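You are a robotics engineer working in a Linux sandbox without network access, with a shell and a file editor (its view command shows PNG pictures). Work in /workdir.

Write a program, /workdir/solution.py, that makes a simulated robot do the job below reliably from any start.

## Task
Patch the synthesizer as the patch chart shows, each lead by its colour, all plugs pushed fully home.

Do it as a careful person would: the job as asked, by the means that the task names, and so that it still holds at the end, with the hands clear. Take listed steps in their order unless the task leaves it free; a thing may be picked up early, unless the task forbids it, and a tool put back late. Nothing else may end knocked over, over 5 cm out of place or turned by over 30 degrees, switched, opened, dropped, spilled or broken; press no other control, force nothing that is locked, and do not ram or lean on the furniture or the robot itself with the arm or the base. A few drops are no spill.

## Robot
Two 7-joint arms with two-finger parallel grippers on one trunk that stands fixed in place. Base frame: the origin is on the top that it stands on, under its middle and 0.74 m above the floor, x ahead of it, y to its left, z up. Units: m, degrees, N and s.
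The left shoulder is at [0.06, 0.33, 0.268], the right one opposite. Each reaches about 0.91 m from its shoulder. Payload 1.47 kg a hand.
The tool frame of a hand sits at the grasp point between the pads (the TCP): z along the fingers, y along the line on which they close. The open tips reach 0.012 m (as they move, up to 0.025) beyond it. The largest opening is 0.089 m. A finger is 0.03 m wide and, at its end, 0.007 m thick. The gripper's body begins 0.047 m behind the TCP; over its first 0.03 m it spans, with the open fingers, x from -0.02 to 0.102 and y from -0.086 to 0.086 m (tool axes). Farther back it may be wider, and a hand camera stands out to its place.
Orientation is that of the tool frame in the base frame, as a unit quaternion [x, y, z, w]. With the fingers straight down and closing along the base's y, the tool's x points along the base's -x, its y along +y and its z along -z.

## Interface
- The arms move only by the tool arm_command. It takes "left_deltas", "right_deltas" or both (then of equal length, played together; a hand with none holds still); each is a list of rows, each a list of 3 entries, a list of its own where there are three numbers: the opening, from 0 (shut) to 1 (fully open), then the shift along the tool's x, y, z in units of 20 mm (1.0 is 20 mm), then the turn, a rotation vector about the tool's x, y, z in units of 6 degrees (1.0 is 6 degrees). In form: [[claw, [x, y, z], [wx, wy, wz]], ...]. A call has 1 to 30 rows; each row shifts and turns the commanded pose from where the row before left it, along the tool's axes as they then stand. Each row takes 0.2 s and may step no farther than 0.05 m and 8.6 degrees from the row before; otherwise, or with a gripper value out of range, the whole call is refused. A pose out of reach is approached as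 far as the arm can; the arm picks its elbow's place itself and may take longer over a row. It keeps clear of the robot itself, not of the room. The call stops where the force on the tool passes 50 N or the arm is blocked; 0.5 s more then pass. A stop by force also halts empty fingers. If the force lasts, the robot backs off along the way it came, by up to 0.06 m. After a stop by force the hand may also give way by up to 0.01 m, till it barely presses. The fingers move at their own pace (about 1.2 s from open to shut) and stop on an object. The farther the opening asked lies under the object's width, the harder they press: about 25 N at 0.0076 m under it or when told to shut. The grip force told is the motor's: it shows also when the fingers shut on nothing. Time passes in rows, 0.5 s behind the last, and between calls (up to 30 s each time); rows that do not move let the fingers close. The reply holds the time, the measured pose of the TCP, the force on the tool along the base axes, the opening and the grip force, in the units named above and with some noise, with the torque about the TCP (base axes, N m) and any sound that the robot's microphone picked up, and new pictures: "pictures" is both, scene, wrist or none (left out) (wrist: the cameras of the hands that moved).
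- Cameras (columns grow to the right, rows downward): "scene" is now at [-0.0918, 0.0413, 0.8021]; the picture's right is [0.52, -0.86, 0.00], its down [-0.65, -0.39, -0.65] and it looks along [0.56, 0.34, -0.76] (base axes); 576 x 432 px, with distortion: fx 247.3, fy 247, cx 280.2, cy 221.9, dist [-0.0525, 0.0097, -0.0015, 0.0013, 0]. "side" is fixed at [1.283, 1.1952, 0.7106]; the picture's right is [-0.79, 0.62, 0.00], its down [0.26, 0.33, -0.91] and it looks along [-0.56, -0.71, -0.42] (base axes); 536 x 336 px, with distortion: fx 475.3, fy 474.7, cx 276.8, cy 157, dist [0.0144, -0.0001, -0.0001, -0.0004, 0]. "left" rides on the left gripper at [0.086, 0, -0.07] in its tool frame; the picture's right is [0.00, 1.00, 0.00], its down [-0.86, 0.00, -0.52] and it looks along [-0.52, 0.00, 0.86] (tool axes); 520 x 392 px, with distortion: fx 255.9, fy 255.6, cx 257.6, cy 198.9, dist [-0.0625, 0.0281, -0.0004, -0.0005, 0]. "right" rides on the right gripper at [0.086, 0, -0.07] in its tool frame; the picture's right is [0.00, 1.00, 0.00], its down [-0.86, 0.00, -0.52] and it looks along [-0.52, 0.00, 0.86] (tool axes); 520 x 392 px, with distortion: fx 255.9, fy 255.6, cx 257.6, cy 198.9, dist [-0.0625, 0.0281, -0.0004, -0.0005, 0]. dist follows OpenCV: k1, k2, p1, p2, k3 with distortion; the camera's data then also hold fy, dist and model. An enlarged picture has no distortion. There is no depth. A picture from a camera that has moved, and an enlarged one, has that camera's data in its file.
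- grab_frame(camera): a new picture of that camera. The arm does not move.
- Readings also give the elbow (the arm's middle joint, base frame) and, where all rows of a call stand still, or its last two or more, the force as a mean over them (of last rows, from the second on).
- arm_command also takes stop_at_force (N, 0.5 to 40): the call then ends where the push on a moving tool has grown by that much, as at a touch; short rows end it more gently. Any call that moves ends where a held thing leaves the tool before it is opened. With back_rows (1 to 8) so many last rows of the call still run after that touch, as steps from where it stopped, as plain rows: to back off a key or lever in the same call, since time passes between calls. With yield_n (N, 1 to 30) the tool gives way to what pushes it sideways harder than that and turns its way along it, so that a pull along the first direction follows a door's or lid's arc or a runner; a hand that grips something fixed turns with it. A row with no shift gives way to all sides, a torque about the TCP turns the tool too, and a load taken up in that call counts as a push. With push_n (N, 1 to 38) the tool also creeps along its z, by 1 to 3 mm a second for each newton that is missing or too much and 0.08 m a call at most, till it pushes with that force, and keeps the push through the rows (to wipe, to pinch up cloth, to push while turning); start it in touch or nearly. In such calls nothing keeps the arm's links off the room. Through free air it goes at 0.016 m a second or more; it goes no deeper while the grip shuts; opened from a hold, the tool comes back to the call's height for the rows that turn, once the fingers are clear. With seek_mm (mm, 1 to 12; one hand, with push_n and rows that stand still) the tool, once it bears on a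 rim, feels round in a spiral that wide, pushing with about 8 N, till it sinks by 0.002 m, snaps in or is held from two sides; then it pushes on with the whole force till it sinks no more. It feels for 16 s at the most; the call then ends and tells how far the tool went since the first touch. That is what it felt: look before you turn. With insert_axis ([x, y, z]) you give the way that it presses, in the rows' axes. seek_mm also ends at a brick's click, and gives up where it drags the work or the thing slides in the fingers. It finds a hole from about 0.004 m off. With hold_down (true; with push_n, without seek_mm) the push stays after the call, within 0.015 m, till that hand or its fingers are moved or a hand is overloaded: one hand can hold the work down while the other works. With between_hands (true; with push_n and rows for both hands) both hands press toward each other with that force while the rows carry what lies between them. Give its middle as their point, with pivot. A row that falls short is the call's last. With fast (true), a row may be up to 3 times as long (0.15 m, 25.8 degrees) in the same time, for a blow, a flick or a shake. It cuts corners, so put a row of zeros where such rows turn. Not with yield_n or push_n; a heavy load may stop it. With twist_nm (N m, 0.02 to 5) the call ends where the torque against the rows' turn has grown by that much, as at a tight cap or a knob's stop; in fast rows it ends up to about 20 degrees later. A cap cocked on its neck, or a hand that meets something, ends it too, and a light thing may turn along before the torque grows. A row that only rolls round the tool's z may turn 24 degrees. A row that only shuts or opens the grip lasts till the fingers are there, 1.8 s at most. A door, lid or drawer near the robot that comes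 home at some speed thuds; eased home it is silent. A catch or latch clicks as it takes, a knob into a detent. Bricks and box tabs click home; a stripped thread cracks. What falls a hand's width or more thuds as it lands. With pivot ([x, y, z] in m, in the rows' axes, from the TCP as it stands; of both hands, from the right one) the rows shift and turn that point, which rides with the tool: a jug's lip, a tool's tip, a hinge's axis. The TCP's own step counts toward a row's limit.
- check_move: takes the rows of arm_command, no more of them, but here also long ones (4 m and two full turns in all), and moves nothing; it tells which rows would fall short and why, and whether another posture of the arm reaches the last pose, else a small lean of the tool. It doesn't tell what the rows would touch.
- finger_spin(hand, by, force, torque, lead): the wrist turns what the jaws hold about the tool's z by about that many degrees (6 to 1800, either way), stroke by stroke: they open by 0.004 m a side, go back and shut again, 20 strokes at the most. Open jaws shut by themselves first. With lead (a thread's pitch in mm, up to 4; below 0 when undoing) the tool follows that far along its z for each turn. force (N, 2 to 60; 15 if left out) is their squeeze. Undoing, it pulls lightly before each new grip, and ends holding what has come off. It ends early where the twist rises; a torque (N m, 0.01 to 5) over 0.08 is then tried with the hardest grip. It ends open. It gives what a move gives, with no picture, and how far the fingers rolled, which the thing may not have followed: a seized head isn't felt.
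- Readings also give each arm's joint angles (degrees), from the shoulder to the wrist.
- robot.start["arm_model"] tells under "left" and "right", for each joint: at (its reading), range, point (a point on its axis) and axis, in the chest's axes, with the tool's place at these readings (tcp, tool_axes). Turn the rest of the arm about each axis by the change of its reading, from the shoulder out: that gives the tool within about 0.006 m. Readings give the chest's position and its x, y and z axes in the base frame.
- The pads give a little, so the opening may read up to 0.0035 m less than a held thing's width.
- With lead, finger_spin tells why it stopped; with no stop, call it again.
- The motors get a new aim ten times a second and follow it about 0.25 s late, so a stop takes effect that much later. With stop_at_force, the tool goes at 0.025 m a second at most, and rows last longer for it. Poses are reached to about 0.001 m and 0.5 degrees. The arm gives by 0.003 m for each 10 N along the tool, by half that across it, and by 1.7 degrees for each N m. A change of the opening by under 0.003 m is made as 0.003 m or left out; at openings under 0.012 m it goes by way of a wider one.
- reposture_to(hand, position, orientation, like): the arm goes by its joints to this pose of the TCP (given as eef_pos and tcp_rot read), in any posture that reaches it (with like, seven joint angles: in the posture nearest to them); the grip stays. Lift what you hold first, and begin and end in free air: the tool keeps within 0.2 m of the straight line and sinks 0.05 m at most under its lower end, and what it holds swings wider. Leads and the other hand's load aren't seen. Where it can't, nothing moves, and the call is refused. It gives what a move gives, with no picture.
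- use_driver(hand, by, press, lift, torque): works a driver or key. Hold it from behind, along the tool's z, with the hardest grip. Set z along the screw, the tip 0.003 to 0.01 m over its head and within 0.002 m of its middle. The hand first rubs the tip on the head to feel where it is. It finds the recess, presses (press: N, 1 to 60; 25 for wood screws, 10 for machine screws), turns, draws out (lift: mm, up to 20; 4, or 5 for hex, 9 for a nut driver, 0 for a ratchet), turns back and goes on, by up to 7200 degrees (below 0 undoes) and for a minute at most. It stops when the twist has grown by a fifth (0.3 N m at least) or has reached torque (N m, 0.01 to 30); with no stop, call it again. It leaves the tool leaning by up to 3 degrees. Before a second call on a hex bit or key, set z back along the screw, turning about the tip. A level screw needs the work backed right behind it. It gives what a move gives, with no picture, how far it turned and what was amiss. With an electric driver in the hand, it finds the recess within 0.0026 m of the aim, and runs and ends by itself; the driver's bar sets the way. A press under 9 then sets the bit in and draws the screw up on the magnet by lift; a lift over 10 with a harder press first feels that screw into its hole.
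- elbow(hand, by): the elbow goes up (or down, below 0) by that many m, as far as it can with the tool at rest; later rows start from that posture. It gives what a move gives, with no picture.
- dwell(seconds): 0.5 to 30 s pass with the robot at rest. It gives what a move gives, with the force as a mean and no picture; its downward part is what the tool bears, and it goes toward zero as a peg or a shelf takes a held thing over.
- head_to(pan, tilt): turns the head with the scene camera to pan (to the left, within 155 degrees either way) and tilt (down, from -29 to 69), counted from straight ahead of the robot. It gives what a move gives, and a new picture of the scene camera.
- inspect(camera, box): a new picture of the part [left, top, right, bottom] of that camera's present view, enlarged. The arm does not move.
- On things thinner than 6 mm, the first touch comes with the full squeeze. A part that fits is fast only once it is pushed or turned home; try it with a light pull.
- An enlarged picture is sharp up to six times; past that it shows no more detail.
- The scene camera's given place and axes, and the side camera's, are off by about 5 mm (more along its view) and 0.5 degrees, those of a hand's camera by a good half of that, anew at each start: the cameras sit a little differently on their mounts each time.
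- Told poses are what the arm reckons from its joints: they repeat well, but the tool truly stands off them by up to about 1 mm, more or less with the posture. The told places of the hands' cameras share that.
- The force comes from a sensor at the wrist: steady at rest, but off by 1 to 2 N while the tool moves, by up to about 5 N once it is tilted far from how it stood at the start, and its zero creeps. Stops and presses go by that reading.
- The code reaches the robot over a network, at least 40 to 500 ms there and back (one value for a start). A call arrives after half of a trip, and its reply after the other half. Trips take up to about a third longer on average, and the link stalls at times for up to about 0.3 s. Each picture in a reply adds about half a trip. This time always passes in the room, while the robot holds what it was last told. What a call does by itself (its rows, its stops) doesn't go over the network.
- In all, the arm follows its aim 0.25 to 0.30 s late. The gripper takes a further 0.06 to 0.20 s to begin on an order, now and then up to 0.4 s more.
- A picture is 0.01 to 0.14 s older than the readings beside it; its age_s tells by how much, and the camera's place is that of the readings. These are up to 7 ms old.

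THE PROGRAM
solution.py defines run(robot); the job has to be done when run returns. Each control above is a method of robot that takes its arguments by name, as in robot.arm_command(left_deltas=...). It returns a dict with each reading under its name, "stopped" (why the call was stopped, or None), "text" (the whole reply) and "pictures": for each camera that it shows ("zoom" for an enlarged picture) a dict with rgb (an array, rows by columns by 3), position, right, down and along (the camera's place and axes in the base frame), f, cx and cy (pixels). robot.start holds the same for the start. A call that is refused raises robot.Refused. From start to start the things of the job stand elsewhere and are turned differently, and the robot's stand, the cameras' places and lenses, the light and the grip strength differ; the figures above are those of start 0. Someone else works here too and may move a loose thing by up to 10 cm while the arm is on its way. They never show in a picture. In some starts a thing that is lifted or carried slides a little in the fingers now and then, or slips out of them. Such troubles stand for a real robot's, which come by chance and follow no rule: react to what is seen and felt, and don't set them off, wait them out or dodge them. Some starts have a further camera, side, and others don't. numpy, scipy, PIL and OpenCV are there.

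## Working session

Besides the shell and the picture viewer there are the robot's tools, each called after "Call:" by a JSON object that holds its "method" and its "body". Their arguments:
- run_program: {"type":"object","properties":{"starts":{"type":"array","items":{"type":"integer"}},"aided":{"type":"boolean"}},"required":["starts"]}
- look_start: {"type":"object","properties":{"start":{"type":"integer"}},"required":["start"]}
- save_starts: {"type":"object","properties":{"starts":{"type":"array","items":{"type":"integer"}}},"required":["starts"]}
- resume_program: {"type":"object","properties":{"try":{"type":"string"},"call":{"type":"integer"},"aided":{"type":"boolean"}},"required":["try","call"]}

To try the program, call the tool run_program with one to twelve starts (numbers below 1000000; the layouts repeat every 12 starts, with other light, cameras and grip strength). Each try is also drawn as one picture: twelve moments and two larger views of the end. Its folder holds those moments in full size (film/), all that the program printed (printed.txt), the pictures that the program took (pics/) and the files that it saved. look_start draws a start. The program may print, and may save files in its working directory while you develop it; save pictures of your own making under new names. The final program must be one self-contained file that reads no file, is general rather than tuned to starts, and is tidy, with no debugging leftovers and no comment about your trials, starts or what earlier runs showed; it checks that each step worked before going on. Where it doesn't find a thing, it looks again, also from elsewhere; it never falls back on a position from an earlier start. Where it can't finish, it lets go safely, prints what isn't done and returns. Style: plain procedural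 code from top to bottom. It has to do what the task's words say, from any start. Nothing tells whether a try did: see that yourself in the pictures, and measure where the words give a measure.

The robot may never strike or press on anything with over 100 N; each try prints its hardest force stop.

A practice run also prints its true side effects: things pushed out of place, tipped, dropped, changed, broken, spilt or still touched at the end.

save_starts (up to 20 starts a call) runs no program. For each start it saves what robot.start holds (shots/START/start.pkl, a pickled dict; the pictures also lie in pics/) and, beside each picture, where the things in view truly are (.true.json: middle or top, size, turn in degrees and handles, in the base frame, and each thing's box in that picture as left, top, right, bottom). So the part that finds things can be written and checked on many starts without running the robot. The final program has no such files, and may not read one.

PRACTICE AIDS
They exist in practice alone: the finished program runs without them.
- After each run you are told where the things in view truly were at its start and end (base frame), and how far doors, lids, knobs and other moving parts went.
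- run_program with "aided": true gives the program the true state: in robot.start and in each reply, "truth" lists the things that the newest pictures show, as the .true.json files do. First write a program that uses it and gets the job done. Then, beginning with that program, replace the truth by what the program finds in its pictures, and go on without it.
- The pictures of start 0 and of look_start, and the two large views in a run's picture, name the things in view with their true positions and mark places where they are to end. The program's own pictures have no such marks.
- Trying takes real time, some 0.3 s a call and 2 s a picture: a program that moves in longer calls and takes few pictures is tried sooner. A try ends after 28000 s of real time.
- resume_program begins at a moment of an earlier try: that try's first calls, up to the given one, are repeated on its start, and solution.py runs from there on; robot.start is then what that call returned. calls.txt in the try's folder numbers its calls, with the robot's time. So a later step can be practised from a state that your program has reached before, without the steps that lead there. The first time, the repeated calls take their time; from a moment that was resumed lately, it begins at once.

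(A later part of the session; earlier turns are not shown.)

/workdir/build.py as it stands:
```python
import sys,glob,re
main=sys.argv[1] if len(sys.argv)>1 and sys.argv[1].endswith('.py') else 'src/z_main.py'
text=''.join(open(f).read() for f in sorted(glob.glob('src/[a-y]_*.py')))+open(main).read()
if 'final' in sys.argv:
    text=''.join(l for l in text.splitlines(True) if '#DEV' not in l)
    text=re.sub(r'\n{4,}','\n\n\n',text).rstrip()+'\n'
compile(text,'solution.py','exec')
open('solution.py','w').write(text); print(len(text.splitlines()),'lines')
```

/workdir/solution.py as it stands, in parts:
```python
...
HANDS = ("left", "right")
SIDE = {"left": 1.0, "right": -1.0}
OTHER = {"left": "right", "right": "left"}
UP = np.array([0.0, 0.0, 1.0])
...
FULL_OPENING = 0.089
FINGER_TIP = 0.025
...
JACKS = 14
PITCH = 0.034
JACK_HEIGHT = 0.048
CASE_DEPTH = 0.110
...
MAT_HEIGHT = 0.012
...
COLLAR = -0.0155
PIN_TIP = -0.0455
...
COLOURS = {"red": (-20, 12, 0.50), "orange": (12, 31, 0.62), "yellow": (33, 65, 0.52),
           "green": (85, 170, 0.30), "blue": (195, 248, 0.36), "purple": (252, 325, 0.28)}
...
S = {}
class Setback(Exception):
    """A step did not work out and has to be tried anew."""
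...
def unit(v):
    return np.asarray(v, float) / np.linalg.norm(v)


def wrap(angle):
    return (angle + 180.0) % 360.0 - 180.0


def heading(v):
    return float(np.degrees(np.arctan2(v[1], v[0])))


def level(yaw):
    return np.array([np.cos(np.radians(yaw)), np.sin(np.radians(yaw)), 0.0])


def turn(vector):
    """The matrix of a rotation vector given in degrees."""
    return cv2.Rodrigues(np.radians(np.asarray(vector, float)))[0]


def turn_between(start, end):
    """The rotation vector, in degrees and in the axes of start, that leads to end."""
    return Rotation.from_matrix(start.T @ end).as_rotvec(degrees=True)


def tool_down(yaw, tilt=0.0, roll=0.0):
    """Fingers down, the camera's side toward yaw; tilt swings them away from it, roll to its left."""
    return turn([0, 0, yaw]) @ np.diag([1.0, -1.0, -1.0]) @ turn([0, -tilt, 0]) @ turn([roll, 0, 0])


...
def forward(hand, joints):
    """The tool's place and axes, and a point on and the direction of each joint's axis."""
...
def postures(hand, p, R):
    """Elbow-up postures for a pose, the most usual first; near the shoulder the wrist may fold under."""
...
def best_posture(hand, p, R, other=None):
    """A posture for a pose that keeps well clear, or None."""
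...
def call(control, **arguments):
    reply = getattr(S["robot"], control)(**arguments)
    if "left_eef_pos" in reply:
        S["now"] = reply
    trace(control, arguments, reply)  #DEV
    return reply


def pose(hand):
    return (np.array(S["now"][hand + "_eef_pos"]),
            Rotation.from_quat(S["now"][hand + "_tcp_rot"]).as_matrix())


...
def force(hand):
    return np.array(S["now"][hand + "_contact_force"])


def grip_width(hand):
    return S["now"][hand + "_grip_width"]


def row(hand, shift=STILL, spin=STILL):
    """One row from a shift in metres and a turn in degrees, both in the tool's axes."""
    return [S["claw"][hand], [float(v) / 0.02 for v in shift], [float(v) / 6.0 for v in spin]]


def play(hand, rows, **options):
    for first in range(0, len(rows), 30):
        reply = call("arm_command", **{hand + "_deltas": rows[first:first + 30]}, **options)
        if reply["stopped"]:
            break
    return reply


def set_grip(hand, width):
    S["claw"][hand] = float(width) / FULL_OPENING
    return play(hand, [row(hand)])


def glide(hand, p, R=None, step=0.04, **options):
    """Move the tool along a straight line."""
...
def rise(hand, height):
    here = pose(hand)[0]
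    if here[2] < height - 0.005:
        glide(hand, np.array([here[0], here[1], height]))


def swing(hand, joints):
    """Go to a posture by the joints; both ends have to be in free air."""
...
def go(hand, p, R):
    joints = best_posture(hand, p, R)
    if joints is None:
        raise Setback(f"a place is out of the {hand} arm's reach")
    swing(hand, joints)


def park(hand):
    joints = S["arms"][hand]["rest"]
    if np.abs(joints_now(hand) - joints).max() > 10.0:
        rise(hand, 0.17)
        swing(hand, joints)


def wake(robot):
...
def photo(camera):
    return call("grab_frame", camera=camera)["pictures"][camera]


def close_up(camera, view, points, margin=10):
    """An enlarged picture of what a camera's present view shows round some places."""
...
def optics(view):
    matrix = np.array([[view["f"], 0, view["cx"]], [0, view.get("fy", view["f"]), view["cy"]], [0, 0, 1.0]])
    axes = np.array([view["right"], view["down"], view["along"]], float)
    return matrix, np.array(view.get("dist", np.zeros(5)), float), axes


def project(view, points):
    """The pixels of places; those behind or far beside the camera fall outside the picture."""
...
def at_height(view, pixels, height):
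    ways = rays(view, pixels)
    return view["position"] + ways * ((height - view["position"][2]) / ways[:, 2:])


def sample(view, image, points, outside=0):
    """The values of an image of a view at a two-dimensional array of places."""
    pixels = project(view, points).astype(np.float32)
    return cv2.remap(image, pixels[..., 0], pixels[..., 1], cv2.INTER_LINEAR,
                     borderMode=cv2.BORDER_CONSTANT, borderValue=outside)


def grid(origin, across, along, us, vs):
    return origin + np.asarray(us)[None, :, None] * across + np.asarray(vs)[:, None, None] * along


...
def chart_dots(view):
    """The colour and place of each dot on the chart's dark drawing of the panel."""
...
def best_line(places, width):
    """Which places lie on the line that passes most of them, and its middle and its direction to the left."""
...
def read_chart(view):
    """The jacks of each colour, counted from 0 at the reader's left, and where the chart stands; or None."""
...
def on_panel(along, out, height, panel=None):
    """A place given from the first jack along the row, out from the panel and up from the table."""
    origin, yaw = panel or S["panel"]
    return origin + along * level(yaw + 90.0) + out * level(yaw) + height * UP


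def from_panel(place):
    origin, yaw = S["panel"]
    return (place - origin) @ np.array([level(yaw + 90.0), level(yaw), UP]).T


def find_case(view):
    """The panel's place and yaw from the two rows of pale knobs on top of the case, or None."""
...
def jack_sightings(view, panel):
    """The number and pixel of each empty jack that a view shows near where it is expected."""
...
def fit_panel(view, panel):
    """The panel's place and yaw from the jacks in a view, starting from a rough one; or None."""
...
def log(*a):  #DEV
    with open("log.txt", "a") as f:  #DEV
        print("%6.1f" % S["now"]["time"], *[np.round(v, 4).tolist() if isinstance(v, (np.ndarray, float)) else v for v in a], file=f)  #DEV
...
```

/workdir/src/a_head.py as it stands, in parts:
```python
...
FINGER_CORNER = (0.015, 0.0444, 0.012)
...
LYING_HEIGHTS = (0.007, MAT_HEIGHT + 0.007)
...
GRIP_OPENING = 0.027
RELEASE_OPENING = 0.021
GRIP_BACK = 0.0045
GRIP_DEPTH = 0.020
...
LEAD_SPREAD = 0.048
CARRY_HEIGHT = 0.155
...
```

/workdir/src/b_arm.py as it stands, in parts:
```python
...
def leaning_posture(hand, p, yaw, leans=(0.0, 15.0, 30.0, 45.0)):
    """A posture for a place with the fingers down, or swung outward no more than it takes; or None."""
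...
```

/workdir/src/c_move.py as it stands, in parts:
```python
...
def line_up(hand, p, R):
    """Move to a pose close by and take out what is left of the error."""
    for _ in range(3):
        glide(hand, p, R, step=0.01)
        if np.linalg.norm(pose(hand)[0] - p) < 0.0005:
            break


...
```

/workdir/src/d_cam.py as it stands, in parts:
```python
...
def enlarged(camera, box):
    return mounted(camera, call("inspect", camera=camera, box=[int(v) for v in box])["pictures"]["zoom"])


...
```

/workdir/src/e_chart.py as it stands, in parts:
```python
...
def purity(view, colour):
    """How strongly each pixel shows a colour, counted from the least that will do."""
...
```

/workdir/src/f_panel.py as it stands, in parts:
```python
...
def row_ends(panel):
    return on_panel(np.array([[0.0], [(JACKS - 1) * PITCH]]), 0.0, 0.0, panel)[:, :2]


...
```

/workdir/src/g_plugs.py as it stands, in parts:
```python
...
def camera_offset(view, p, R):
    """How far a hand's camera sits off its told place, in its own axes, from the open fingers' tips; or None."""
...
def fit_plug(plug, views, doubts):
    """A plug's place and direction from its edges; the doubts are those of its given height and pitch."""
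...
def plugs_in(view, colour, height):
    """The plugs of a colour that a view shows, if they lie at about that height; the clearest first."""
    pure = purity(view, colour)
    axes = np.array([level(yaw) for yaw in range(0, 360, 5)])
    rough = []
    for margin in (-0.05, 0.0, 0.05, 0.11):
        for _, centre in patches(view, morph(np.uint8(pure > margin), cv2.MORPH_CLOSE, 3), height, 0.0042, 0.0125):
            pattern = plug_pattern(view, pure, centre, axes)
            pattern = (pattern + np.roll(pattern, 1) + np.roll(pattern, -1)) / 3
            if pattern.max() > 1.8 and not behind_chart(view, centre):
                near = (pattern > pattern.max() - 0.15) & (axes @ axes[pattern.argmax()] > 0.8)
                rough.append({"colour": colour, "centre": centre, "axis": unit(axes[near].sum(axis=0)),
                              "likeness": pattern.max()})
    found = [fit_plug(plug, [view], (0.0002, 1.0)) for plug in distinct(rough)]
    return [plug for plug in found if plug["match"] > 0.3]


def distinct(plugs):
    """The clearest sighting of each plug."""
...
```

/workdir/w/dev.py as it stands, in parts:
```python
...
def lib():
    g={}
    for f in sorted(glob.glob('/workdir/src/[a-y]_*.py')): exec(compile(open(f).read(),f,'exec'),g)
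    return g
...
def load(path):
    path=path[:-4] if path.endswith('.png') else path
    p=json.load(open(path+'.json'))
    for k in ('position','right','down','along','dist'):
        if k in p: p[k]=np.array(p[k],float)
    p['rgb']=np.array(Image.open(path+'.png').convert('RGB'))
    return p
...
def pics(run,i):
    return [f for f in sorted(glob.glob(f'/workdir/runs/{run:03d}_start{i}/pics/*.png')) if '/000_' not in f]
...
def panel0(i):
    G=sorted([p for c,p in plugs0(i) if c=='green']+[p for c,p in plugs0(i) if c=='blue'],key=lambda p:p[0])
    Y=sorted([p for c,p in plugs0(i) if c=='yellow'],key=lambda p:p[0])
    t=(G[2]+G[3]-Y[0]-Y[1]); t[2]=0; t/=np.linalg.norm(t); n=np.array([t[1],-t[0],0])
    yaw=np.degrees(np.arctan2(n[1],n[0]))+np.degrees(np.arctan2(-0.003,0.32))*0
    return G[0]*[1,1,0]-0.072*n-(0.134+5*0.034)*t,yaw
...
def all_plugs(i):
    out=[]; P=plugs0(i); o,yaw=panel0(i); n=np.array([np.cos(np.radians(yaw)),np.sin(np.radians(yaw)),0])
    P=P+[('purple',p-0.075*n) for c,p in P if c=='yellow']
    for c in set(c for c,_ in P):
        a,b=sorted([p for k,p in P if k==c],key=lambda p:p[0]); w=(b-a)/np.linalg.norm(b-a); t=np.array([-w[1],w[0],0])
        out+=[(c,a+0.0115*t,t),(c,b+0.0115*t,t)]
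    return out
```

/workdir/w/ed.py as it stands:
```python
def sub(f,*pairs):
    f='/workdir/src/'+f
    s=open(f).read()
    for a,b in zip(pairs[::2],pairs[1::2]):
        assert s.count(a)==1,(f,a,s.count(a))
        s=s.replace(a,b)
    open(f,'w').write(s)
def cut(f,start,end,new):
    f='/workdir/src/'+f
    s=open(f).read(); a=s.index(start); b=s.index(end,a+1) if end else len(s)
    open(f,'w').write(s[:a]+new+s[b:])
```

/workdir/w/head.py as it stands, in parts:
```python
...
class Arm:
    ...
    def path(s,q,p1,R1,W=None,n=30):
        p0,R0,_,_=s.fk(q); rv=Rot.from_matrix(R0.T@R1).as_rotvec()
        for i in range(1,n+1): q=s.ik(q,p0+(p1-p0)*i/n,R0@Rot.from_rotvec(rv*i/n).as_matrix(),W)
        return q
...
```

View /workdir/w/a.png

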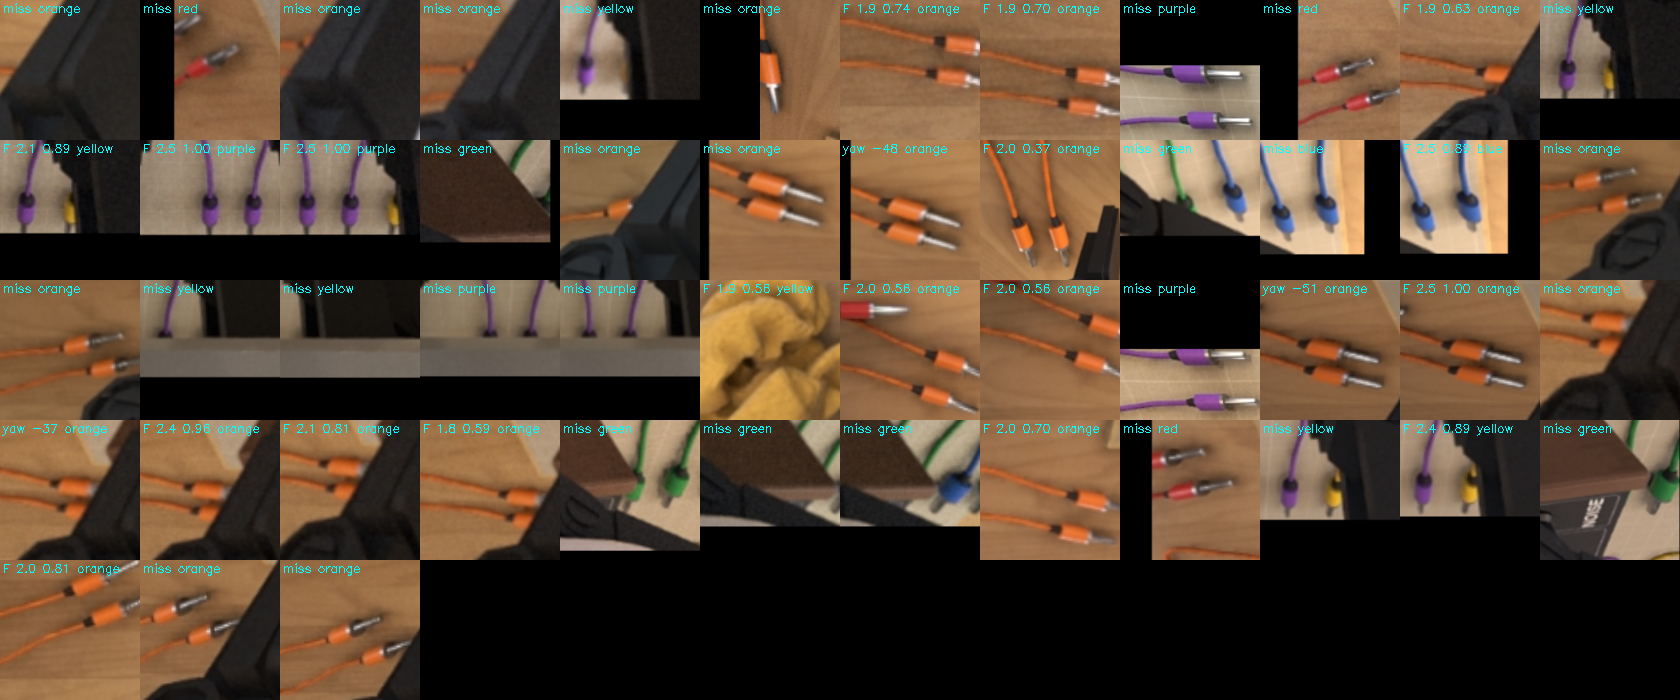

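```bash
cd /workdir && python3 - <<'E'
import sys; sys.path.insert(0,'w')
from ed import sub,cut
sub('g_plugs.py','''    found = [fit_plug(plug, [view], (0.0002, 1.0)) for plug in distinct(rough)]
    return [plug for plug in found if plug["match"] > 0.3]
''','''    found = [fit_plug(plug, [view], (0.0002, 1.0)) for plug in distinct(rough)]
    found = [dict(plug, likeness=plug["likeness"] + plug["match"]) for plug in found]
    return distinct([plug for plug in found if plug["likeness"] > 2.7])
''')
E
cat > src/h_survey.py <<'E'
# ---------------------------------------------------------------- looking round

def look_from(hand, place, yaw):
    swing(hand, leaning_posture(hand, np.array(place, float), yaw))
    return photo(hand)


def find_synthesizer(scene):
    return find_case(close_up("scene", scene, [[x, y, 0.0] for x in (0.3, 0.7) for y in (-0.4, 0.45)]))


def learn_chart():
    """Read the chart with a hand's camera, from other places if need be."""
    for hand, aside, tilt in (("left", 0.14, 22.0), ("right", 0.14, 22.0), ("left", 0.10, 28.0), ("right", 0.18, 16.0)):
        go(hand, (0.364, aside * SIDE[hand], 0.447), tool_down(0.0, tilt))
        view = photo(hand)
        dots = np.array([place for _, place in chart_dots(view)])
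        reading = None
        if len(dots) > 3:
            _, middle, along = best_line(dots, 0.004)
            reading = read_chart(close_up(hand, view, [middle + 0.26 * along, middle - 0.26 * along]))
        park(hand)
        if reading:
            S["jacks"], S["chart"] = reading
            return
    raise Setback("the chart could not be read")


def learn_camera(hand):
    """Find how a hand's camera sits from its open fingers, held over the bare table."""
    set_grip(hand, FULL_OPENING)
    for x, y in ((0.64, 0.36), (0.60, 0.48), (0.52, 0.60)):
        go(hand, (x, y * SIDE[hand], 0.16), tool_down(0.0))
        offset = camera_offset(enlarged(hand, [90, 135, 430, 391]), *pose(hand))
        log("offset", hand, offset)  #DEV
        if offset is not None:
            S["offset"][hand] = S["offset"][hand] + offset
            return


def learn_panel():
    """Find the synthesizer from afar, then its jacks from close by, and set the scene camera right by them."""
    for pan, tilt in ((0.0, 58.0), (8.0, 54.0), (-8.0, 62.0)):
        for hand in HANDS:
            park(hand)
        scene = call("head_to", pan=pan, tilt=tilt)["pictures"]["scene"]
        rough = find_synthesizer(scene)
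        if rough is None:
            continue
        for hand in HANDS:
            view = look_from(hand, on_panel(0.22 + 0.1 * SIDE[hand], 0.12, 0.2, rough), rough[1])
            park(hand)
            for out in (0.0, 0.012, -0.012, 0.024, -0.024):
                panel = fit_panel(view, (on_panel(0.0, out, 0.0, rough), rough[1]), 0.02, 5)
                if panel is not None:
                    set_panel(fit_panel(view, panel, 0.02, 5) or panel)
                    shift = (row_ends(S["panel"]) - row_ends(rough)).mean(axis=0)
                    S["offset"]["scene"] = optics(scene)[2] @ np.r_[shift, 0.0]
                    S["case"] = rough[0] + np.r_[shift, 0.0], rough[1]
                    return
    raise Setback("the synthesizer's jacks were not found")


def set_panel(panel, doubt=0.002):
    S["panel"], S["doubt"] = (panel[0] * [1.0, 1.0, 0.0], panel[1]), doubt


def follow_case(scene):
    """Notice if the synthesizer has been moved."""
    case = find_synthesizer(scene)
    if case is not None:
        if np.abs(row_ends(case) - row_ends(S["case"])).max() > 0.007:
            log("SYNTH MOVED", case, S["case"])  #DEV
            set_panel(case, 0.006)
        S["case"] = case


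def note_clutter(views):
    """The places in front of the panel where each colour lies."""
    along, out = level(S["panel"][1] + 90.0), level(S["panel"][1])
    places = grid(on_panel(0.0, 0.0, MAT_HEIGHT + 0.003), along, out,
                  np.arange(-0.12, 0.56, 0.002), np.arange(0.03, 0.22, 0.002))
    S["clutter"] = {colour: places[np.any([sample(view, purity(view, colour), places, -1) > 0 for view in views], axis=0)]
                    for colour in COLOURS}


def clutter(place, colour):
    """How much of the other leads lies round a place; a cable right under it counts about one."""
    others = np.vstack([places for name, places in S["clutter"].items() if name != colour])
    return float(np.exp(-((others - place)[:, :2] ** 2).sum(axis=1) / 0.025 ** 2).sum() / 45.0)


def is_loose(plug, view):
    """Whether a sighting lies on the table, and neither in a jack nor on the case."""
    way = unit(plug["centre"] - view["position"])
    for jack, colour in S["home"].items():
        barrel = on_panel(jack * PITCH, -COLLAR, JACK_HEIGHT)
        if colour == plug["colour"] and np.linalg.norm(np.cross(barrel - view["position"], way)) < 0.016:
            return False
    along, out, _ = from_panel(plug["centre"])
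    x, y, _ = plug["centre"]
    return 0.1 < x < 0.74 and abs(y) < 0.8 and not (-0.04 < along < JACKS * PITCH and -CASE_DEPTH < out < 0.0)


def loose_plugs(views, colour):
    return distinct([plug for view in views for plug in plugs_in(view, colour, np.mean(LYING_HEIGHTS))
                     if is_loose(plug, view)])[:len(open_jacks(colour))]


def open_jacks(colour):
    return [jack for jack in S["jacks"][colour] if jack not in S["home"]]


def survey():
    """With both arms out of the way, the loose plugs of each lead that is not patched yet."""
    for hand in HANDS:
        park(hand)
    scene = photo("scene")
    follow_case(scene)
    views = [close_up("scene", scene, [on_panel(along, out, 0.02) for along in span for out in (0.0, 0.24)])
             for span in ((-0.1, 0.25), (0.2, 0.55))]
    note_clutter(views)
    views += [photo(hand) for hand in HANDS]
    loose = {colour: loose_plugs(views, colour) for colour in COLOURS if open_jacks(colour)}
    for colour, plugs in loose.items():  #DEV
        log("loose", colour, [(*np.round(from_panel(p["centre"])[:2], 3).tolist(), round(wrap(heading(p["axis"]) - S["panel"][1])), round(float(p["likeness"]), 1)) for p in plugs])  #DEV
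    return loose


def search(colour):
    """Look for a lead's loose plugs with the hands' cameras, all over the table."""
    found = []
    for x, y, z, yaw in ((0.56, 0.08, 0.2, 0.0), (0.56, 0.24, 0.2, 0.0), (0.56, 0.42, 0.28, 0.0), (0.45, 0.6, 0.32, 60.0),
                         (0.33, 0.55, 0.3, 90.0), (0.4, 0.18, 0.3, 60.0)):
        for hand in HANDS:
            joints = leaning_posture(hand, np.array([x, y * SIDE[hand], z]), yaw * SIDE[hand])
            if joints is not None:
                swing(hand, joints)
                found = distinct(found + loose_plugs([photo(hand)], colour))
                park(hand)
            if any(plug["likeness"] > 3.1 and not tries(plug) for plug in found):
                return found
    return found


E
cat > src/i_plan.py <<'E'
# ---------------------------------------------------------------- planning

def tries(plug, hand=None):
    """How often a plug has been gone for in vain where it lies now."""
    return sum(colour == plug["colour"] and hand in (None, user) and np.linalg.norm(place - plug["centre"]) < 0.015
               for colour, user, place in S["tried"])


def next_lead(loose):
    """A lead that is begun; else a short and near one whose loop will cover no loose plugs."""
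    def cost(colour):
        first, last = np.array(S["jacks"][colour]) * PITCH
        others = [from_panel(plug["centre"]) for name, plugs in loose.items() if name != colour for plug in plugs]
        covered = sum(first - 0.03 < along < last + 0.03 and 0.0 < out < 0.22 for along, out, _ in others)
        way = min([abs(from_panel(plug["centre"])[0] - (first + last) / 2) for plug in loose[colour]], default=1.0)
        vain = min([tries(plug) for plug in loose[colour]], default=1)
        return 10.0 * len(open_jacks(colour)) + 2.0 * covered + 5.0 * (last - first) + 1.5 * way + 4.0 * vain

    return min(loose, key=cost)


def grip_pose(plug, tilt=0.0):
    """Where the tool takes a lying plug, with the cable on the camera's side."""
    R = tool_down(heading(plug["axis"]), tilt)
    lowest = -(R @ [FINGER_CORNER[0], 0.0, FINGER_TIP])[2]
    return plug["centre"] + GRIP_BACK * plug["axis"] + (GRIP_DEPTH + lowest - FINGER_TIP) * UP, R


def grip_posture(hand, plug, tilt=0.0):
    """A posture well above a plug, and a little aside, from which the hand can come down on it; or None."""
    p, R = grip_pose(plug, tilt)
    outward = (p - S["arms"][hand]["points"][0]) * [1.0, 1.0, 0.0]
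    aside = R[:, 1] * np.sign(R[:, 1] @ outward) * np.sign(0.45 - np.linalg.norm(outward))
    return best_posture(hand, p + 0.035 * aside + 0.115 * UP, R, (p, R))


def jack_pose(jack, roll, out, panel=None):
    """The tool's pose that sets the held plug, or one gripped as usual, before a jack; out is its tip's distance."""
    panel = panel or S["panel"]
    centre, axis = np.array([-GRIP_BACK, 0.0, GRIP_DEPTH]), np.array([1.0, 0.0, 0.0])
    if S["held"]:
        centre, axis = S["held"]["centre"], S["held"]["axis"]
    R = tool_down(panel[1], 0.0, roll) @ turn([0.0, np.degrees(np.arcsin(axis[2])), 0.0])
    return on_panel(jack * PITCH, out, JACK_HEIGHT, panel) - R @ (centre + PIN_TIP * axis), R


def jack_posture(hand, jack):
    """The least roll with which a hand reaches a jack and its posture above that jack, or None."""
    for roll in -SIDE[hand] * np.array([0.0, 10.0, 18.0]):
        p, R = jack_pose(jack, roll, 0.012)
        joints = best_posture(hand, np.r_[p[:2], CARRY_HEIGHT], R, (p, R))
        if joints is not None:
            return roll, joints
    return None


def bend(plug, plugs):
    """To which side of a plug, along the row of jacks once it faces the panel, the rest of its lead lies."""
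    for other in plugs:
        if other is not plug:
            return float(np.sign(np.cross(other["centre"] - plug["centre"], plug["axis"])[2]) * -1.0)
    return 0.0


def choose_job(plugs):
    """Which hand takes which plug to which jack; without a jack the plug is only laid in a better place."""
    jobs = []
    jacks = open_jacks(plugs[0]["colour"])
    reach = {(hand, jack): jack_posture(hand, jack) for hand in HANDS for jack in jacks}
    for plug in plugs:
        for hand in HANDS:
            tilt = next((tilt for tilt in (0.0, 15.0, 27.0) if grip_posture(hand, plug, tilt) is not None), None)
            if tilt is None:
                continue
            job = {"hand": hand, "plug": plug, "tilt": tilt, "jack": None, "bend": bend(plug, plugs)}
            cost = (3.0 * tries(plug, hand) + 2.0 * tries(plug) + clutter(plug["centre"], plug["colour"])
                    + 2.0 * max(3.3 - plug["likeness"], 0.0) - SIDE[hand] * plug["centre"][1])
            jobs.append((cost + 5.0 + 0.1 * tilt, job))
            for jack in jacks:
                if tilt == 0.0 and reach[hand, jack]:
                    crossed = job["bend"] * (np.mean(jacks) - jack) < 0
                    jobs.append((cost + 0.05 * abs(reach[hand, jack][0]) + 0.7 * crossed, dict(job, jack=jack)))
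    if not jobs:
        raise Setback(f"the {plugs[0]['colour']} plug is out of reach")
    return min(jobs, key=lambda job: job[0])[1]


def can_patch(plug, jack):
    return any(grip_posture(hand, plug) is not None and jack_posture(hand, jack) for hand in HANDS)


def choose_spot(job, aside, jack, near):
    """A clear place in front of the panel to let a plug down on, which lands this far aside from the held one.

    The plug is to be taken to a jack from there, and its lead has to reach the place along the row that is near.
    """
    hand, colour, yaw = job["hand"], job["plug"]["colour"], S["panel"][1]
    spots = []
    for along in np.arange(-0.08, 0.53, 0.01):
        for out in (0.085, 0.11):
            place = on_panel(along, out, LYING_HEIGHTS[1])
            if near is None or abs(along - near) < 0.22:
                cost = clutter(place, colour) + 1.5 * abs(along - aside - (jack * PITCH if near is None else near))
                spots.append((cost, along, out, place))
    fallback = None
    for _, along, out, place in sorted(spots, key=lambda spot: spot[0]):
        held = on_panel(along - aside, out + GRIP_BACK, CARRY_HEIGHT)
        if leaning_posture(hand, held, yaw, (0.0, 15.0) if aside else (0.0,)) is not None:
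            fallback = held if fallback is None else fallback
            if can_patch({"centre": place + 0.015 * level(yaw), "axis": level(yaw)}, jack):
                log("spot", along, out, clutter(place, colour))  #DEV
                return held
    if fallback is None:
        raise Setback(f"there is no place to lay the {colour} lead")
    return fallback


E
cat > src/j_handle.py <<'E'
# ---------------------------------------------------------------- handling plugs

def sight(hand, plug, within):
    """The plug as the hand's camera shows it now, and an enlarged view of it."""
    view = photo(hand)
    found = [other for other in plugs_in(view, plug["colour"], plug["centre"][2]) if is_loose(other, view)]
    found = [other for other in found if np.linalg.norm(other["centre"] - plug["centre"]) < within]
    if not found:
        raise Setback(f"the {plug['colour']} plug is not where it was seen")
    plug = min(found, key=lambda other: np.linalg.norm(other["centre"] - plug["centre"]))
    return plug, close_up(hand, view, [plug["centre"] + way * 0.035 for way in map(level, range(0, 360, 90))])


def cable_beside(view, plug):
    """Whether a cable lies where the fingertips will go."""
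    side = unit(np.cross(UP, plug["axis"]))
    across = np.r_[np.arange(-0.023, -0.0105, 0.001), np.arange(0.011, 0.0235, 0.001)]
    places = grid(plug["centre"] - 0.004 * UP, plug["axis"], side, np.arange(-0.012, 0.022, 0.001), across)
    return sum((sample(view, purity(view, colour), places, -1) > 0.03).sum() for colour in COLOURS) > 15


def aim_at(hand, plug, tilt):
    """Hover over a plug and measure it from two places."""
    for _ in range(3):
        swing(hand, grip_posture(hand, plug, tilt))
        set_grip(hand, GRIP_OPENING)
        guess = plug
        plug, far = sight(hand, guess, 0.025)
        if plug["axis"] @ guess["axis"] > 0.93:
            break
    p, R = grip_pose(plug, tilt)
    glide(hand, p + 0.05 * UP, R)
    plug, near = sight(hand, plug, 0.015)
    plug = fit_plug(plug, [far, near], (0.01, 6.0))
    crowded = cable_beside(near, plug)
    log("aim", plug["centre"], heading(plug["axis"]), "pitch", np.degrees(plug["axis"][2]), plug["match"], "crowded" * crowded)  #DEV
    lying = min(LYING_HEIGHTS, key=lambda height: abs(height - plug["centre"][2]))
    flat = plug["centre"][2] - lying < (0.0015 if crowded else 0.003) and abs(plug["axis"][2]) < 0.06
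    if flat:
        plug = fit_plug(dict(plug, centre=at_height(near, project(near, plug["centre"]), lying)[0],
                             axis=level(heading(plug["axis"]))), [near], (0.00005, 0.1))
    if plug["match"] < 0.6:
        raise Setback(f"the {plug['colour']} plug is not seen clearly")
    return dict(plug, flat=flat, lift=max(lying + 0.0025 - plug["centre"][2], 0.0) if crowded else 0.0)


def look_at_held(hand, doubts):
    """Measure how the plug sits in the fingers; the doubts are those of its known height and pitch."""
    held = S["held"]
    if not 0.012 < grip_width(hand) < 0.0155:
        raise Setback(f"the {held['colour']} plug is not in the fingers")
    view = enlarged(hand, [170, 205, 346, 337])
    p, R = pose(hand)
    plug = fit_plug(dict(held, centre=p + R @ held["centre"], axis=R @ held["axis"]), [view], doubts)
    if "quirks" in held:  #DEV
        free = fit_plug(plug, [view], (0.005, 8.0))  #DEV
        log("free", R.T @ (free["centre"] - p) * 1e3, np.degrees(R.T @ free["axis"])[1:], free["match"])  #DEV
    held = dict(plug, centre=R.T @ (plug["centre"] - p), axis=unit(R.T @ plug["axis"] * [1.0, 0.0, 1.0]))
    log("held", held["centre"] * 1e3, np.degrees(R.T @ plug["axis"])[1:], plug["match"], np.abs(plug["misses"]).max() * 1e3)  #DEV
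    if plug["match"] < 0.6:
        raise Setback(f"the {held['colour']} plug sits badly in the fingers")
    S["held"] = held


def sits_well():
    """Whether the held plug stands out far enough, and straight enough, to be pushed home."""
    centre, axis = S["held"]["centre"], S["held"]["axis"]
    corner = np.array([-FINGER_CORNER[0], 0.0, FINGER_TIP])
    return abs(axis[2]) < 0.2 and 0.008 < centre[2] < 0.0245 and 0.0015 < (corner - centre) @ axis - COLLAR < 0.014


def pick_up(hand, plug, tilt):
    plug = aim_at(hand, plug, tilt)
    p, R = grip_pose(plug, tilt)
    p = p + plug["lift"] * UP
    line_up(hand, p + 0.03 * UP, R)
    glide(hand, p, R, step=0.01, stop_at_force=6.0)
    if np.linalg.norm(pose(hand)[0] - p) > 0.003:
        raise Setback(f"the fingers do not get down to the {plug['colour']} plug")
    set_grip(hand, 0.0)
    p, R = pose(hand)
    S["held"] = {"hand": hand, "colour": plug["colour"], "centre": R.T @ (plug["centre"] - p) * [1.0, 0.0, 1.0],
                 "axis": unit(R.T @ plug["axis"] * [1.0, 0.0, 1.0])}
    look_at_held(hand, (0.0001, 0.3) if plug["flat"] else (0.001, 1.5))
    S["held"]["quirks"] = S["held"]["misses"]


def carry(hand, p, R=None, **options):
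    """Move with a plug in the fingers, which must not catch anywhere or be lost."""
    if glide(hand, p, R, **options)["stopped"] or grip_width(hand) < 0.012:
        raise Setback(f"the {S['held']['colour']} lead has caught or slipped")


def hang_and_lay(hand, spot):
    """Lift the whole lead by the held plug, and let it down in front of the panel till the other plug lies."""
    yaw = S["panel"][1]
    start = pose(hand)[0]
    carry(hand, np.r_[start[:2], 0.22], stop_at_force=7.0)
    stations = [np.r_[start[:2], 0.46], np.r_[spot[:2], 0.44]]
    if from_panel(start)[1] < 0.03:
        stations.insert(1, np.array([spot[0], start[1], 0.48]))
    for station in stations:
        swing(hand, leaning_posture(hand, station, yaw))
    call("dwell", seconds=1.5)
    for height in (0.26, CARRY_HEIGHT):
        joints = leaning_posture(hand, np.r_[spot[:2], height], yaw)
        carry(hand, *forward(hand, joints)[:2], step=0.02)


def put_down(hand):
    """Lower the held plug where the hand is and let go."""
    p, R = pose(hand)
    glide(hand, np.r_[p[:2], 0.09])
    glide(hand, np.r_[p[:2], LYING_HEIGHTS[1] + GRIP_DEPTH + 0.003], step=0.01, stop_at_force=3.0)
    let_go(hand)


def let_go(hand):
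    set_grip(hand, max(RELEASE_OPENING, grip_width(hand) + 0.005))
    S["held"] = None
    p, R = pose(hand)
    glide(hand, p - 0.03 * R[:, 2], step=0.01)


def find_hole(hand, jack, roll):
    """Bring the held plug down before its jack and feel its tip into the hole."""
    panel = fit_panel(photo(hand), S["panel"], S["doubt"])
    if panel is not None:
        set_panel(panel)
    carry(hand, *jack_pose(jack, roll, 0.013), stop_at_force=5.0)
    for higher in (0.0, 0.0015, -0.0015, 0.003, -0.003):
        line_up(hand, *jack_pose(jack, roll, 0.013))
        view = photo(hand)
        panel = fit_panel(view, S["panel"], S["doubt"])
        if panel is None or jack not in jack_sightings(view, panel):
            raise Setback(f"jack {jack + 1} is not seen")
        set_panel(panel)
        look_at_held(hand, (0.0005, 1.0))
        if not sits_well():
            raise Setback("the plug has slid in the fingers")
        p, R = jack_pose(jack, roll, 0.004, panel)
        p, out = p + higher * UP, level(panel[1])
        line_up(hand, p, R)
        log("before", p, pose(hand)[0] - p, turn_between(R, pose(hand)[1]))  #DEV
        free = force(hand)
        glide(hand, pose(hand)[0] - 0.013 * out, step=0.0015, stop_at_force=3.0)
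        depth = (p - pose(hand)[0]) @ out - 0.004
        log("HOLE", jack, hand, roll, higher, "depth", depth * 1e3, (from_panel(pose(hand)[0]) - from_panel(p)) * 1e3, force(hand) - free)  #DEV
        if depth > 0.004:
            return free
        glide(hand, p, step=0.004)
    raise Setback(f"the plug does not enter jack {jack + 1}")


def brace(hand, jack):
    """Set a hand's shut fingers against the back of the case, behind a jack."""
    out = level(S["panel"][1])
    R = tool_down(S["panel"][1] - 90.0 * SIDE[hand], -35.0)
    for aside in SIDE[hand] * np.array([0.0, 0.03, 0.06, -0.03, 0.1, -0.06, 0.14, 0.2]):
        along = np.clip(jack * PITCH + aside, 0.0, (JACKS - 1) * PITCH)
        p = on_panel(along + 0.02 * SIDE[hand], -CASE_DEPTH - 0.027, 0.08)
        joints = best_posture(hand, p + 0.11 * UP, R, (p, R))
        if joints is not None:
            break
    set_grip(hand, 0.0)
    swing(hand, joints)
    glide(hand, p + 0.055 * UP, R)
    if glide(hand, p, R, step=0.01, stop_at_force=6.0)["stopped"]:
        raise Setback("the bracing hand has met something")
    touched = glide(hand, p + 0.025 * out, step=0.003, stop_at_force=4.0)["stopped"]
    log("BRACE", aside, from_panel(pose(hand)[0]), force(hand))  #DEV
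    if not touched:
        raise Setback("the back of the case is not felt")


def unbrace(hand):
    p = pose(hand)[0]
    glide(hand, p - 0.008 * level(S["panel"][1]))
    rise(hand, 0.19)


def push_home(hand, free):
    """Push the plug straight in, making up for how the arm gives, and take the load off again."""
    out = level(S["panel"][1])
    start, straight = pose(hand)
    centre, axis = S["held"]["centre"], S["held"]["axis"]
    way = from_panel(start + straight @ (centre + COLLAR * axis))[1]

    def step(inward):
        p, R = pose(hand)
        shift = 0.6 * (start - p) + 0.00012 * (force(hand) - free)
        shift = shift - (shift @ out + inward) * out
        reply = play(hand, [row(hand, R.T @ shift, 0.8 * turn_between(R, straight))])
        left, push = way + (pose(hand)[0] - start) @ out, (force(hand) - free) @ out
        log("push", left * 1e3, push, force(OTHER[hand]) @ out)  #DEV
        return "snap" in reply["text"], left, push

    snapped, left, push = False, way, 0.0
    for _ in range(45):
        heard, left, push = step(0.002 if push < 8.0 and left > 0.012 else 0.0012)
        if snapped or push > 38.0 or left < -0.003:
            break
        snapped = heard
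    snapped = snapped or heard
    log("PUSHED", snapped, left * 1e3, push)  #DEV
    for _ in range(8):
        if push < 3.0:
            break
        _, left, push = step(-0.00018 * push)
    return snapped


def seat_of(hand, jack, colour):
    """How far the plug in a jack stands out beyond its seat, as a hand's camera above it shows; or None."""
    barrel, out = on_panel(jack * PITCH, -COLLAR, JACK_HEIGHT), level(S["panel"][1])
    view = close_up(hand, photo(hand), [barrel - 0.02 * out, barrel + 0.05 * out], 15)
    fits = [fit_plug({"colour": colour, "centre": barrel + more * out, "axis": out}, [view], (0.00005, 0.1))
            for more in (0.0, 0.007, 0.014, 0.021)]
    plug = max(fits, key=lambda plug: plug["match"])
    log("SEAT", jack, (from_panel(plug["centre"]) - from_panel(barrel)) * 1e3, plug["match"])  #DEV
    return float((plug["centre"] - barrel) @ out) if plug["match"] > 0.6 else None


def patch(hand, jack):
    """Take the held plug to its jack, push it home and let go."""
    colour = S["held"]["colour"]
    reach = jack_posture(hand, jack)
    if reach is None or not sits_well():
        raise Setback(f"the {colour} plug cannot be put in as it is held")
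    swing(hand, reach[1])
    free = find_hole(hand, jack, reach[0])
    brace(OTHER[hand], jack)
    snapped = push_home(hand, free)
    let_go(hand)
    unbrace(OTHER[hand])
    glide(hand, pose(hand)[0] + 0.035 * UP + 0.02 * level(S["panel"][1]))
    seat_of(hand, jack, colour)
    S["home"][jack] = colour


E
cat > src/z_main.py <<'E'
# ---------------------------------------------------------------- the job

def place_next_plug():
    loose = survey()
    colour = next_lead(loose)
    plugs = loose[colour]
    if all(tries(plug) > 1 for plug in plugs):
        plugs = search(colour)
    if not plugs:
        raise Setback(f"no {colour} plug is in sight")
    job = choose_job(plugs)
    hand, plug, jack = job["hand"], job["plug"], job["jack"]
    log("JOB", colour, hand, jack, job["tilt"], job["bend"], plug["centre"])  #DEV
    S["tried"].append((colour, hand, plug["centre"]))
    jacks = open_jacks(colour)
    if jack is None:
        near = None if len(jacks) == 2 else (sum(S["jacks"][colour]) - jacks[0]) * PITCH
        spot = choose_spot(job, 0.0, min(jacks, key=lambda jack: -SIDE[hand] * jack), near)
    elif len(jacks) == 2:
        spot = choose_spot(job, (job["bend"] or 0.01) * LEAD_SPREAD, sum(jacks) - jack, jack * PITCH)
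    pick_up(hand, plug, job["tilt"])
    if len(jacks) == 2:
        hang_and_lay(hand, spot)
    else:
        carry(hand, np.r_[pose(hand)[0][:2], CARRY_HEIGHT], stop_at_force=7.0)
    if jack is None:
        go(hand, spot, tool_down(S["panel"][1], job["tilt"]))
        put_down(hand)
    else:
        patch(hand, jack)
    S["tried"].pop()


def run(robot):
    wake(robot)
    for hand in HANDS:
        park(hand)
    learn_chart()
    for hand in HANDS:
        learn_camera(hand)
    learn_panel()
    setbacks = 0
    while len(S["home"]) < 2 * len(S["jacks"]) and setbacks < 3:
        try:
            place_next_plug()
        except Setback as setback:
            log("SETBACK", setback)  #DEV
            print(setback)
            setbacks += 1
            if S["held"]:
                hand = S["held"]["hand"]
                p = pose(hand)[0]
                glide(hand, p + 0.03 * level(S["panel"][1]))
                rise(hand, 0.12)
                put_down(hand)
    for hand in HANDS:
        park(hand)
    survey()
    print(sorted(S["home"]))
E
python3 build.py && python3 -m pyflakes solution.py 2>/dev/null | head
cat > w/t22.py <<'E'
import sys,time; sys.path.insert(0,'w')
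from dev import *
g=lib(); g['log']=lambda *a: 0; globals().update(g)
for i in range(12):
    st=start(g,i); S.update(home={},tried=[],held=None,clutter={c:np.zeros((0,3)) for c in COLOURS})
    S['now']=dict(st)
    for h in HANDS: S['now'][h+'_joint angles']=next(postures(h,np.array([0.42,0.46*SIDE[h],0.3]),tool_down(0)))
    S['jacks'],S['chart']=read_chart(load(pics(11,108+i)[11])); set_panel(panel0(i))
    loose={c:[dict(colour=c,centre=p,axis=t,likeness=3.5) for k,p,t in all_plugs(i) if k==c] for c in COLOURS}
    out=[]; t0=time.time()
    while loose:
        c=next_lead(loose); j=choose_job(loose.pop(c)); out.append('%s %s %s%s b%d'%(c[:3],j['hand'][0],j['jack'],' t%d'%j['tilt'] if j['tilt'] else '',j['bend']))
    print(i,S['panel'][0][:2].round(3),out,''.join(h[0]+str([abs(int(r[0])) if r else None for r in [jack_posture(h,k) for k in ((0,1,2,3,4) if h=='left' else (8,9,10,11))]]) for h in HANDS),round(time.time()-t0,1))
E
python3 w/t22.py
```

```text
1326 lines
0 [ 0.455 -0.125] ['blu l 3 b1', 'gre l 5 b1', 'pur r 9 b1', 'ora l 6 b1', 'yel r 8 b-1', 'red l 0 b1'] l[0, 0, 0, 0, 0]r[0, 0, 10, 18] 0.7
1 [ 0.456 -0.216] ['blu l 3 b1', 'gre l 5 b1', 'pur r 11 b-1', 'ora l 6 b1', 'yel r 8 b-1', 'red l 2 b-1'] l[10, 0, 0, 0, 0]r[0, 0, 0, 0] 0.6
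2 [ 0.443 -0.243] ['blu l 4 b-1', 'gre l 7 b-1', 'pur r 9 b1', 'ora l 10 b-1', 'yel r 1 b1', 'red l 2 b-1'] l[10, 0, 0, 0, 0]r[0, 0, 0, 0] 0.4
3 [ 0.442 -0.115] ['blu l 4 b-1', 'gre l 7 b-1', 'pur r 9 b1', 'ora l 6 b1', 'yel r 1 b1', 'red l 0 b1'] l[0, 0, 0, 0, 0]r[0, 0, 10, 18] 0.5
4 [ 0.453 -0.296] ['blu l 3 b1', 'gre l 5 b1', 'pur r 11 b-1', 'ora l 10 b-1', 'yel r 8 b-1', 'red l 2 b-1'] l[None, 18, 10, 0, 0]r[0, 0, 0, 0] 0.4
5 [ 0.428 -0.116] ['blu l 4 b-1', 'gre l 7 b-1', 'pur r 9 b1', 'ora l 6 b1', 'yel r 1 b1', 'red l 2 b-1'] l[0, 0, 0, 0, 0]r[0, 0, 10, 18] 0.6
6 [ 0.439 -0.109] ['blu l 4 b-1', 'gre l 7 b-1', 'pur r 9 b1', 'ora l 6 b1', 'yel r 8 b-1', 'red l 0 b1'] l[0, 0, 0, 0, 0]r[0, 0, 10, 10] 0.5
7 [ 0.444 -0.235] ['blu l 4 b-1', 'gre l 7 b-1', 'pur r 11 b-1', 'ora l 10 b-1', 'yel r 8 b-1', 'red l 2 b-1'] l[10, 0, 0, 0, 0]r[0, 0, 0, 0] 0.5
8 [ 0.429 -0.094] ['blu l 3 b1', 'gre l 7 b-1', 'pur r 9 b1', 'ora l 10 b-1', 'yel r 8 b-1', 'red l 2 b-1'] l[0, 0, 0, 0, 0]r[0, 0, 10, 18] 0.3
9 [ 0.449 -0.102] ['blu l 4 b-1', 'gre l 7 b-1', 'pur l 11 b-1', 'ora l 10 b-1', 'yel r 1 b1', 'red l 2 b-1'] l[0, 0, 0, 0, 0]r[0, 10, 10, 18] 0.5
10 [ 0.454 -0.29 ] ['blu l 4 b-1', 'gre l 7 b-1', 'pur r 9 b1', 'ora l 10 b-1', 'yel r 1 b1', 'red l 2 b-1'] l[None, 18, 10, 0, 0]r[0, 0, 0, 0] 0.3
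11 [ 0.447 -0.231] ['blu l 4 b-1', 'gre l 7 b-1', 'pur r 11 b-1', 'ora l 6 b1', 'yel r 8 b-1', 'red l 2 b-1'] l[10, 0, 0, 0, 0]r[0, 0, 0, 0] 0.5
```

```bash
cd /workdir && python3 - <<'E'
import sys; sys.path.insert(0,'w')
from ed import sub,cut
sub('i_plan.py','1.5 * way','2.5 * way','''float(np.sign(np.cross(other["centre"] - plug["centre"], plug["axis"])[2]) * -1.0)''','''float(np.sign(np.cross(plug["axis"], other["centre"] - plug["centre"])[2]))''')
E
python3 build.py; wc -l src/*
```

```text
1326 lines
   75 src/a_head.py
  163 src/b_arm.py
  108 src/c_move.py
   82 src/d_cam.py
   94 src/e_chart.py
  101 src/f_panel.py
  130 src/g_plugs.py
  145 src/h_survey.py
  117 src/i_plan.py
  240 src/j_handle.py
   12 src/y_dev.py
   59 src/z_main.py
 1326 total
```

Call:
{"method": "run_program", "body": {"starts": [120,124]}}

```text
start 120: the program crashed; ended at 41 s after 34 calls; force stops 0; side effects: none; picture: runs/012_start120/film.png
truly, at the start (base frame, m): red patch lead middle [0.441, 0.655, 0.003]; red patch plug middle [0.497, 0.558, 0.007], turned -8.0 degrees; red patch plug middle [0.464, 0.545, 0.007], turned -150.0 degrees; yellow patch lead middle [0.617, -0.027, 0.015]; yellow patch plug middle [0.638, -0.137, 0.019], turned -7.0 degrees; yellow patch plug middle [0.602, -0.138, 0.019], turned -167.0 degrees; blue patch lead middle [0.612, 0.293, 0.015]; blue patch plug middle [0.632, 0.183, 0.019], turned -14.0 degrees; blue patch plug middle [0.596, 0.182, 0.019], turned -145.0 degrees; green patch lead middle [0.536, 0.292, 0.015]; green patch plug middle [0.557, 0.181, 0.019], turned -13.0 degrees; green patch plug middle [0.521, 0.18, 0.019], turned -160.0 degrees; orange patch lead middle [0.2, 0.58, 0.003];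 orange patch plug middle [0.239, 0.475, 0.007], turned 2.0 degrees; purple patch lead middle [0.542, -0.028, 0.015]; purple patch plug middle [0.563, -0.139, 0.019], turned -7.0 degrees
truly, at the end (base frame, m): red patch lead middle [0.441, 0.655, 0.003]; red patch plug middle [0.497, 0.558, 0.007], turned -8.0 degrees; red patch plug middle [0.464, 0.545, 0.007], turned -150.0 degrees; yellow patch lead middle [0.617, -0.027, 0.015]; yellow patch plug middle [0.638, -0.137, 0.019], turned -7.0 degrees; yellow patch plug middle [0.602, -0.138, 0.019], turned -167.0 degrees; blue patch lead middle [0.612, 0.293, 0.015]; blue patch plug middle [0.632, 0.183, 0.019], turned -14.0 degrees; blue patch plug middle [0.596, 0.182, 0.019], turned -145.0 degrees; green patch lead middle [0.536, 0.292, 0.015]; green patch plug middle [0.557, 0.181, 0.019], turned -13.0 degrees; green patch plug middle [0.521, 0.18, 0.019], turned -160.0 degrees; purple patch lead middle [0.542, -0.028, 0.015]; purple patch plug middle [0.563, -0.139, 0.019], turned -7.0 degrees; purple patch plug middle [0.527, -0.14, 0.019], turned -167.0 degrees; synthesizer project board middle [0.494, 0.096, 0.006], turned 91.0 degrees
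Traceback (most recent call last):
  File "solution.py", line 1312, in run
    place_next_plug()
    ~~~~~~~~~~~~~~~^^
  File "solution.py", line 1288, in place_next_plug
    pick_up(hand, plug, job["tilt"])
    ~~~~~~~^^^^^^^^^^^^^^^^^^^^^^^^^
  File "solution.py", line 1088, in pick_up
    plug = aim_at(hand, plug, tilt)
  File "solution.py", line 1051, in aim_at
    log("aim", plug["centre"], heading(plug["axis"]), "pitch", np.degrees(plug["axis"][2]), plug["match"], "crowded" * crowded)  #DEV
                                                                                                           ~~~~~~~~~~^~~~~~~~~
TypeError: can't multiply sequence by non-int of type 'numpy.bool'

start 124: the program crashed; ended at 46 s after 34 calls; force stops 0; side effects: none; picture: runs/012_start124/film.png
truly, at the start (base frame, m): red patch lead middle [0.525, 0.478, 0.003]; red patch plug middle [0.49, 0.372, 0.007], turned -56.0 degrees; red patch plug middle [0.458, 0.388, 0.007], turned 161.0 degrees; yellow patch lead middle [0.614, -0.194, 0.015]; yellow patch plug middle [0.637, -0.304, 0.019], turned -6.0 degrees; yellow patch plug middle [0.601, -0.306, 0.019], turned -166.0 degrees; blue patch lead middle [0.601, 0.126, 0.015]; blue patch plug middle [0.624, 0.016, 0.019], turned -13.0 degrees; blue patch plug middle [0.588, 0.014, 0.019], turned -144.0 degrees; green patch lead middle [0.526, 0.123, 0.015]; green patch plug middle [0.549, 0.012, 0.019], turned -12.0 degrees; green patch plug middle [0.513, 0.011, 0.019], turned -159.0 degrees; orange patch lead middle [0.371, 0.464, 0.003]; orange patch plug middle [0.341, 0.356, 0.007], turned -34.0 degrees; orange patch plug middle [0.308, 0.371, 0.007], turned 167.0 degrees; purple patch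 lead middle [0.539, -0.197, 0.015]
truly, at the end (base frame, m): red patch lead middle [0.525, 0.478, 0.003]; red patch plug middle [0.49, 0.372, 0.007], turned -56.0 degrees; red patch plug middle [0.458, 0.388, 0.007], turned 161.0 degrees; yellow patch lead middle [0.614, -0.194, 0.015]; yellow patch plug middle [0.637, -0.304, 0.019], turned -6.0 degrees; yellow patch plug middle [0.601, -0.306, 0.019], turned -166.0 degrees; blue patch lead middle [0.601, 0.126, 0.015]; blue patch plug middle [0.624, 0.016, 0.019], turned -13.0 degrees; blue patch plug middle [0.588, 0.014, 0.019], turned -144.0 degrees; green patch lead middle [0.526, 0.123, 0.015]; green patch plug middle [0.549, 0.012, 0.019], turned -12.0 degrees; green patch plug middle [0.513, 0.011, 0.019], turned -159.0 degrees; orange patch lead middle [0.371, 0.464, 0.003]; orange patch plug middle [0.341, 0.356, 0.007], turned -34.0 degrees; orange patch plug middle [0.308, 0.371, 0.007], turned 167.0 degrees; purple patch lead middle [0.539, -0.197, 0.015]
Traceback (most recent call last):
  File "solution.py", line 1312, in run
    place_next_plug()
    ~~~~~~~~~~~~~~~^^
  File "solution.py", line 1288, in place_next_plug
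    pick_up(hand, plug, job["tilt"])
    ~~~~~~~^^^^^^^^^^^^^^^^^^^^^^^^^
  File "solution.py", line 1088, in pick_up
    plug = aim_at(hand, plug, tilt)
  File "solution.py", line 1051, in aim_at
    log("aim", plug["centre"], heading(plug["axis"]), "pitch", np.degrees(plug["axis"][2]), plug["match"], "crowded" * crowded)  #DEV
                                                                                                           ~~~~~~~~~~^~~~~~~~~
TypeError: can't multiply sequence by non-int of type 'numpy.bool'
```

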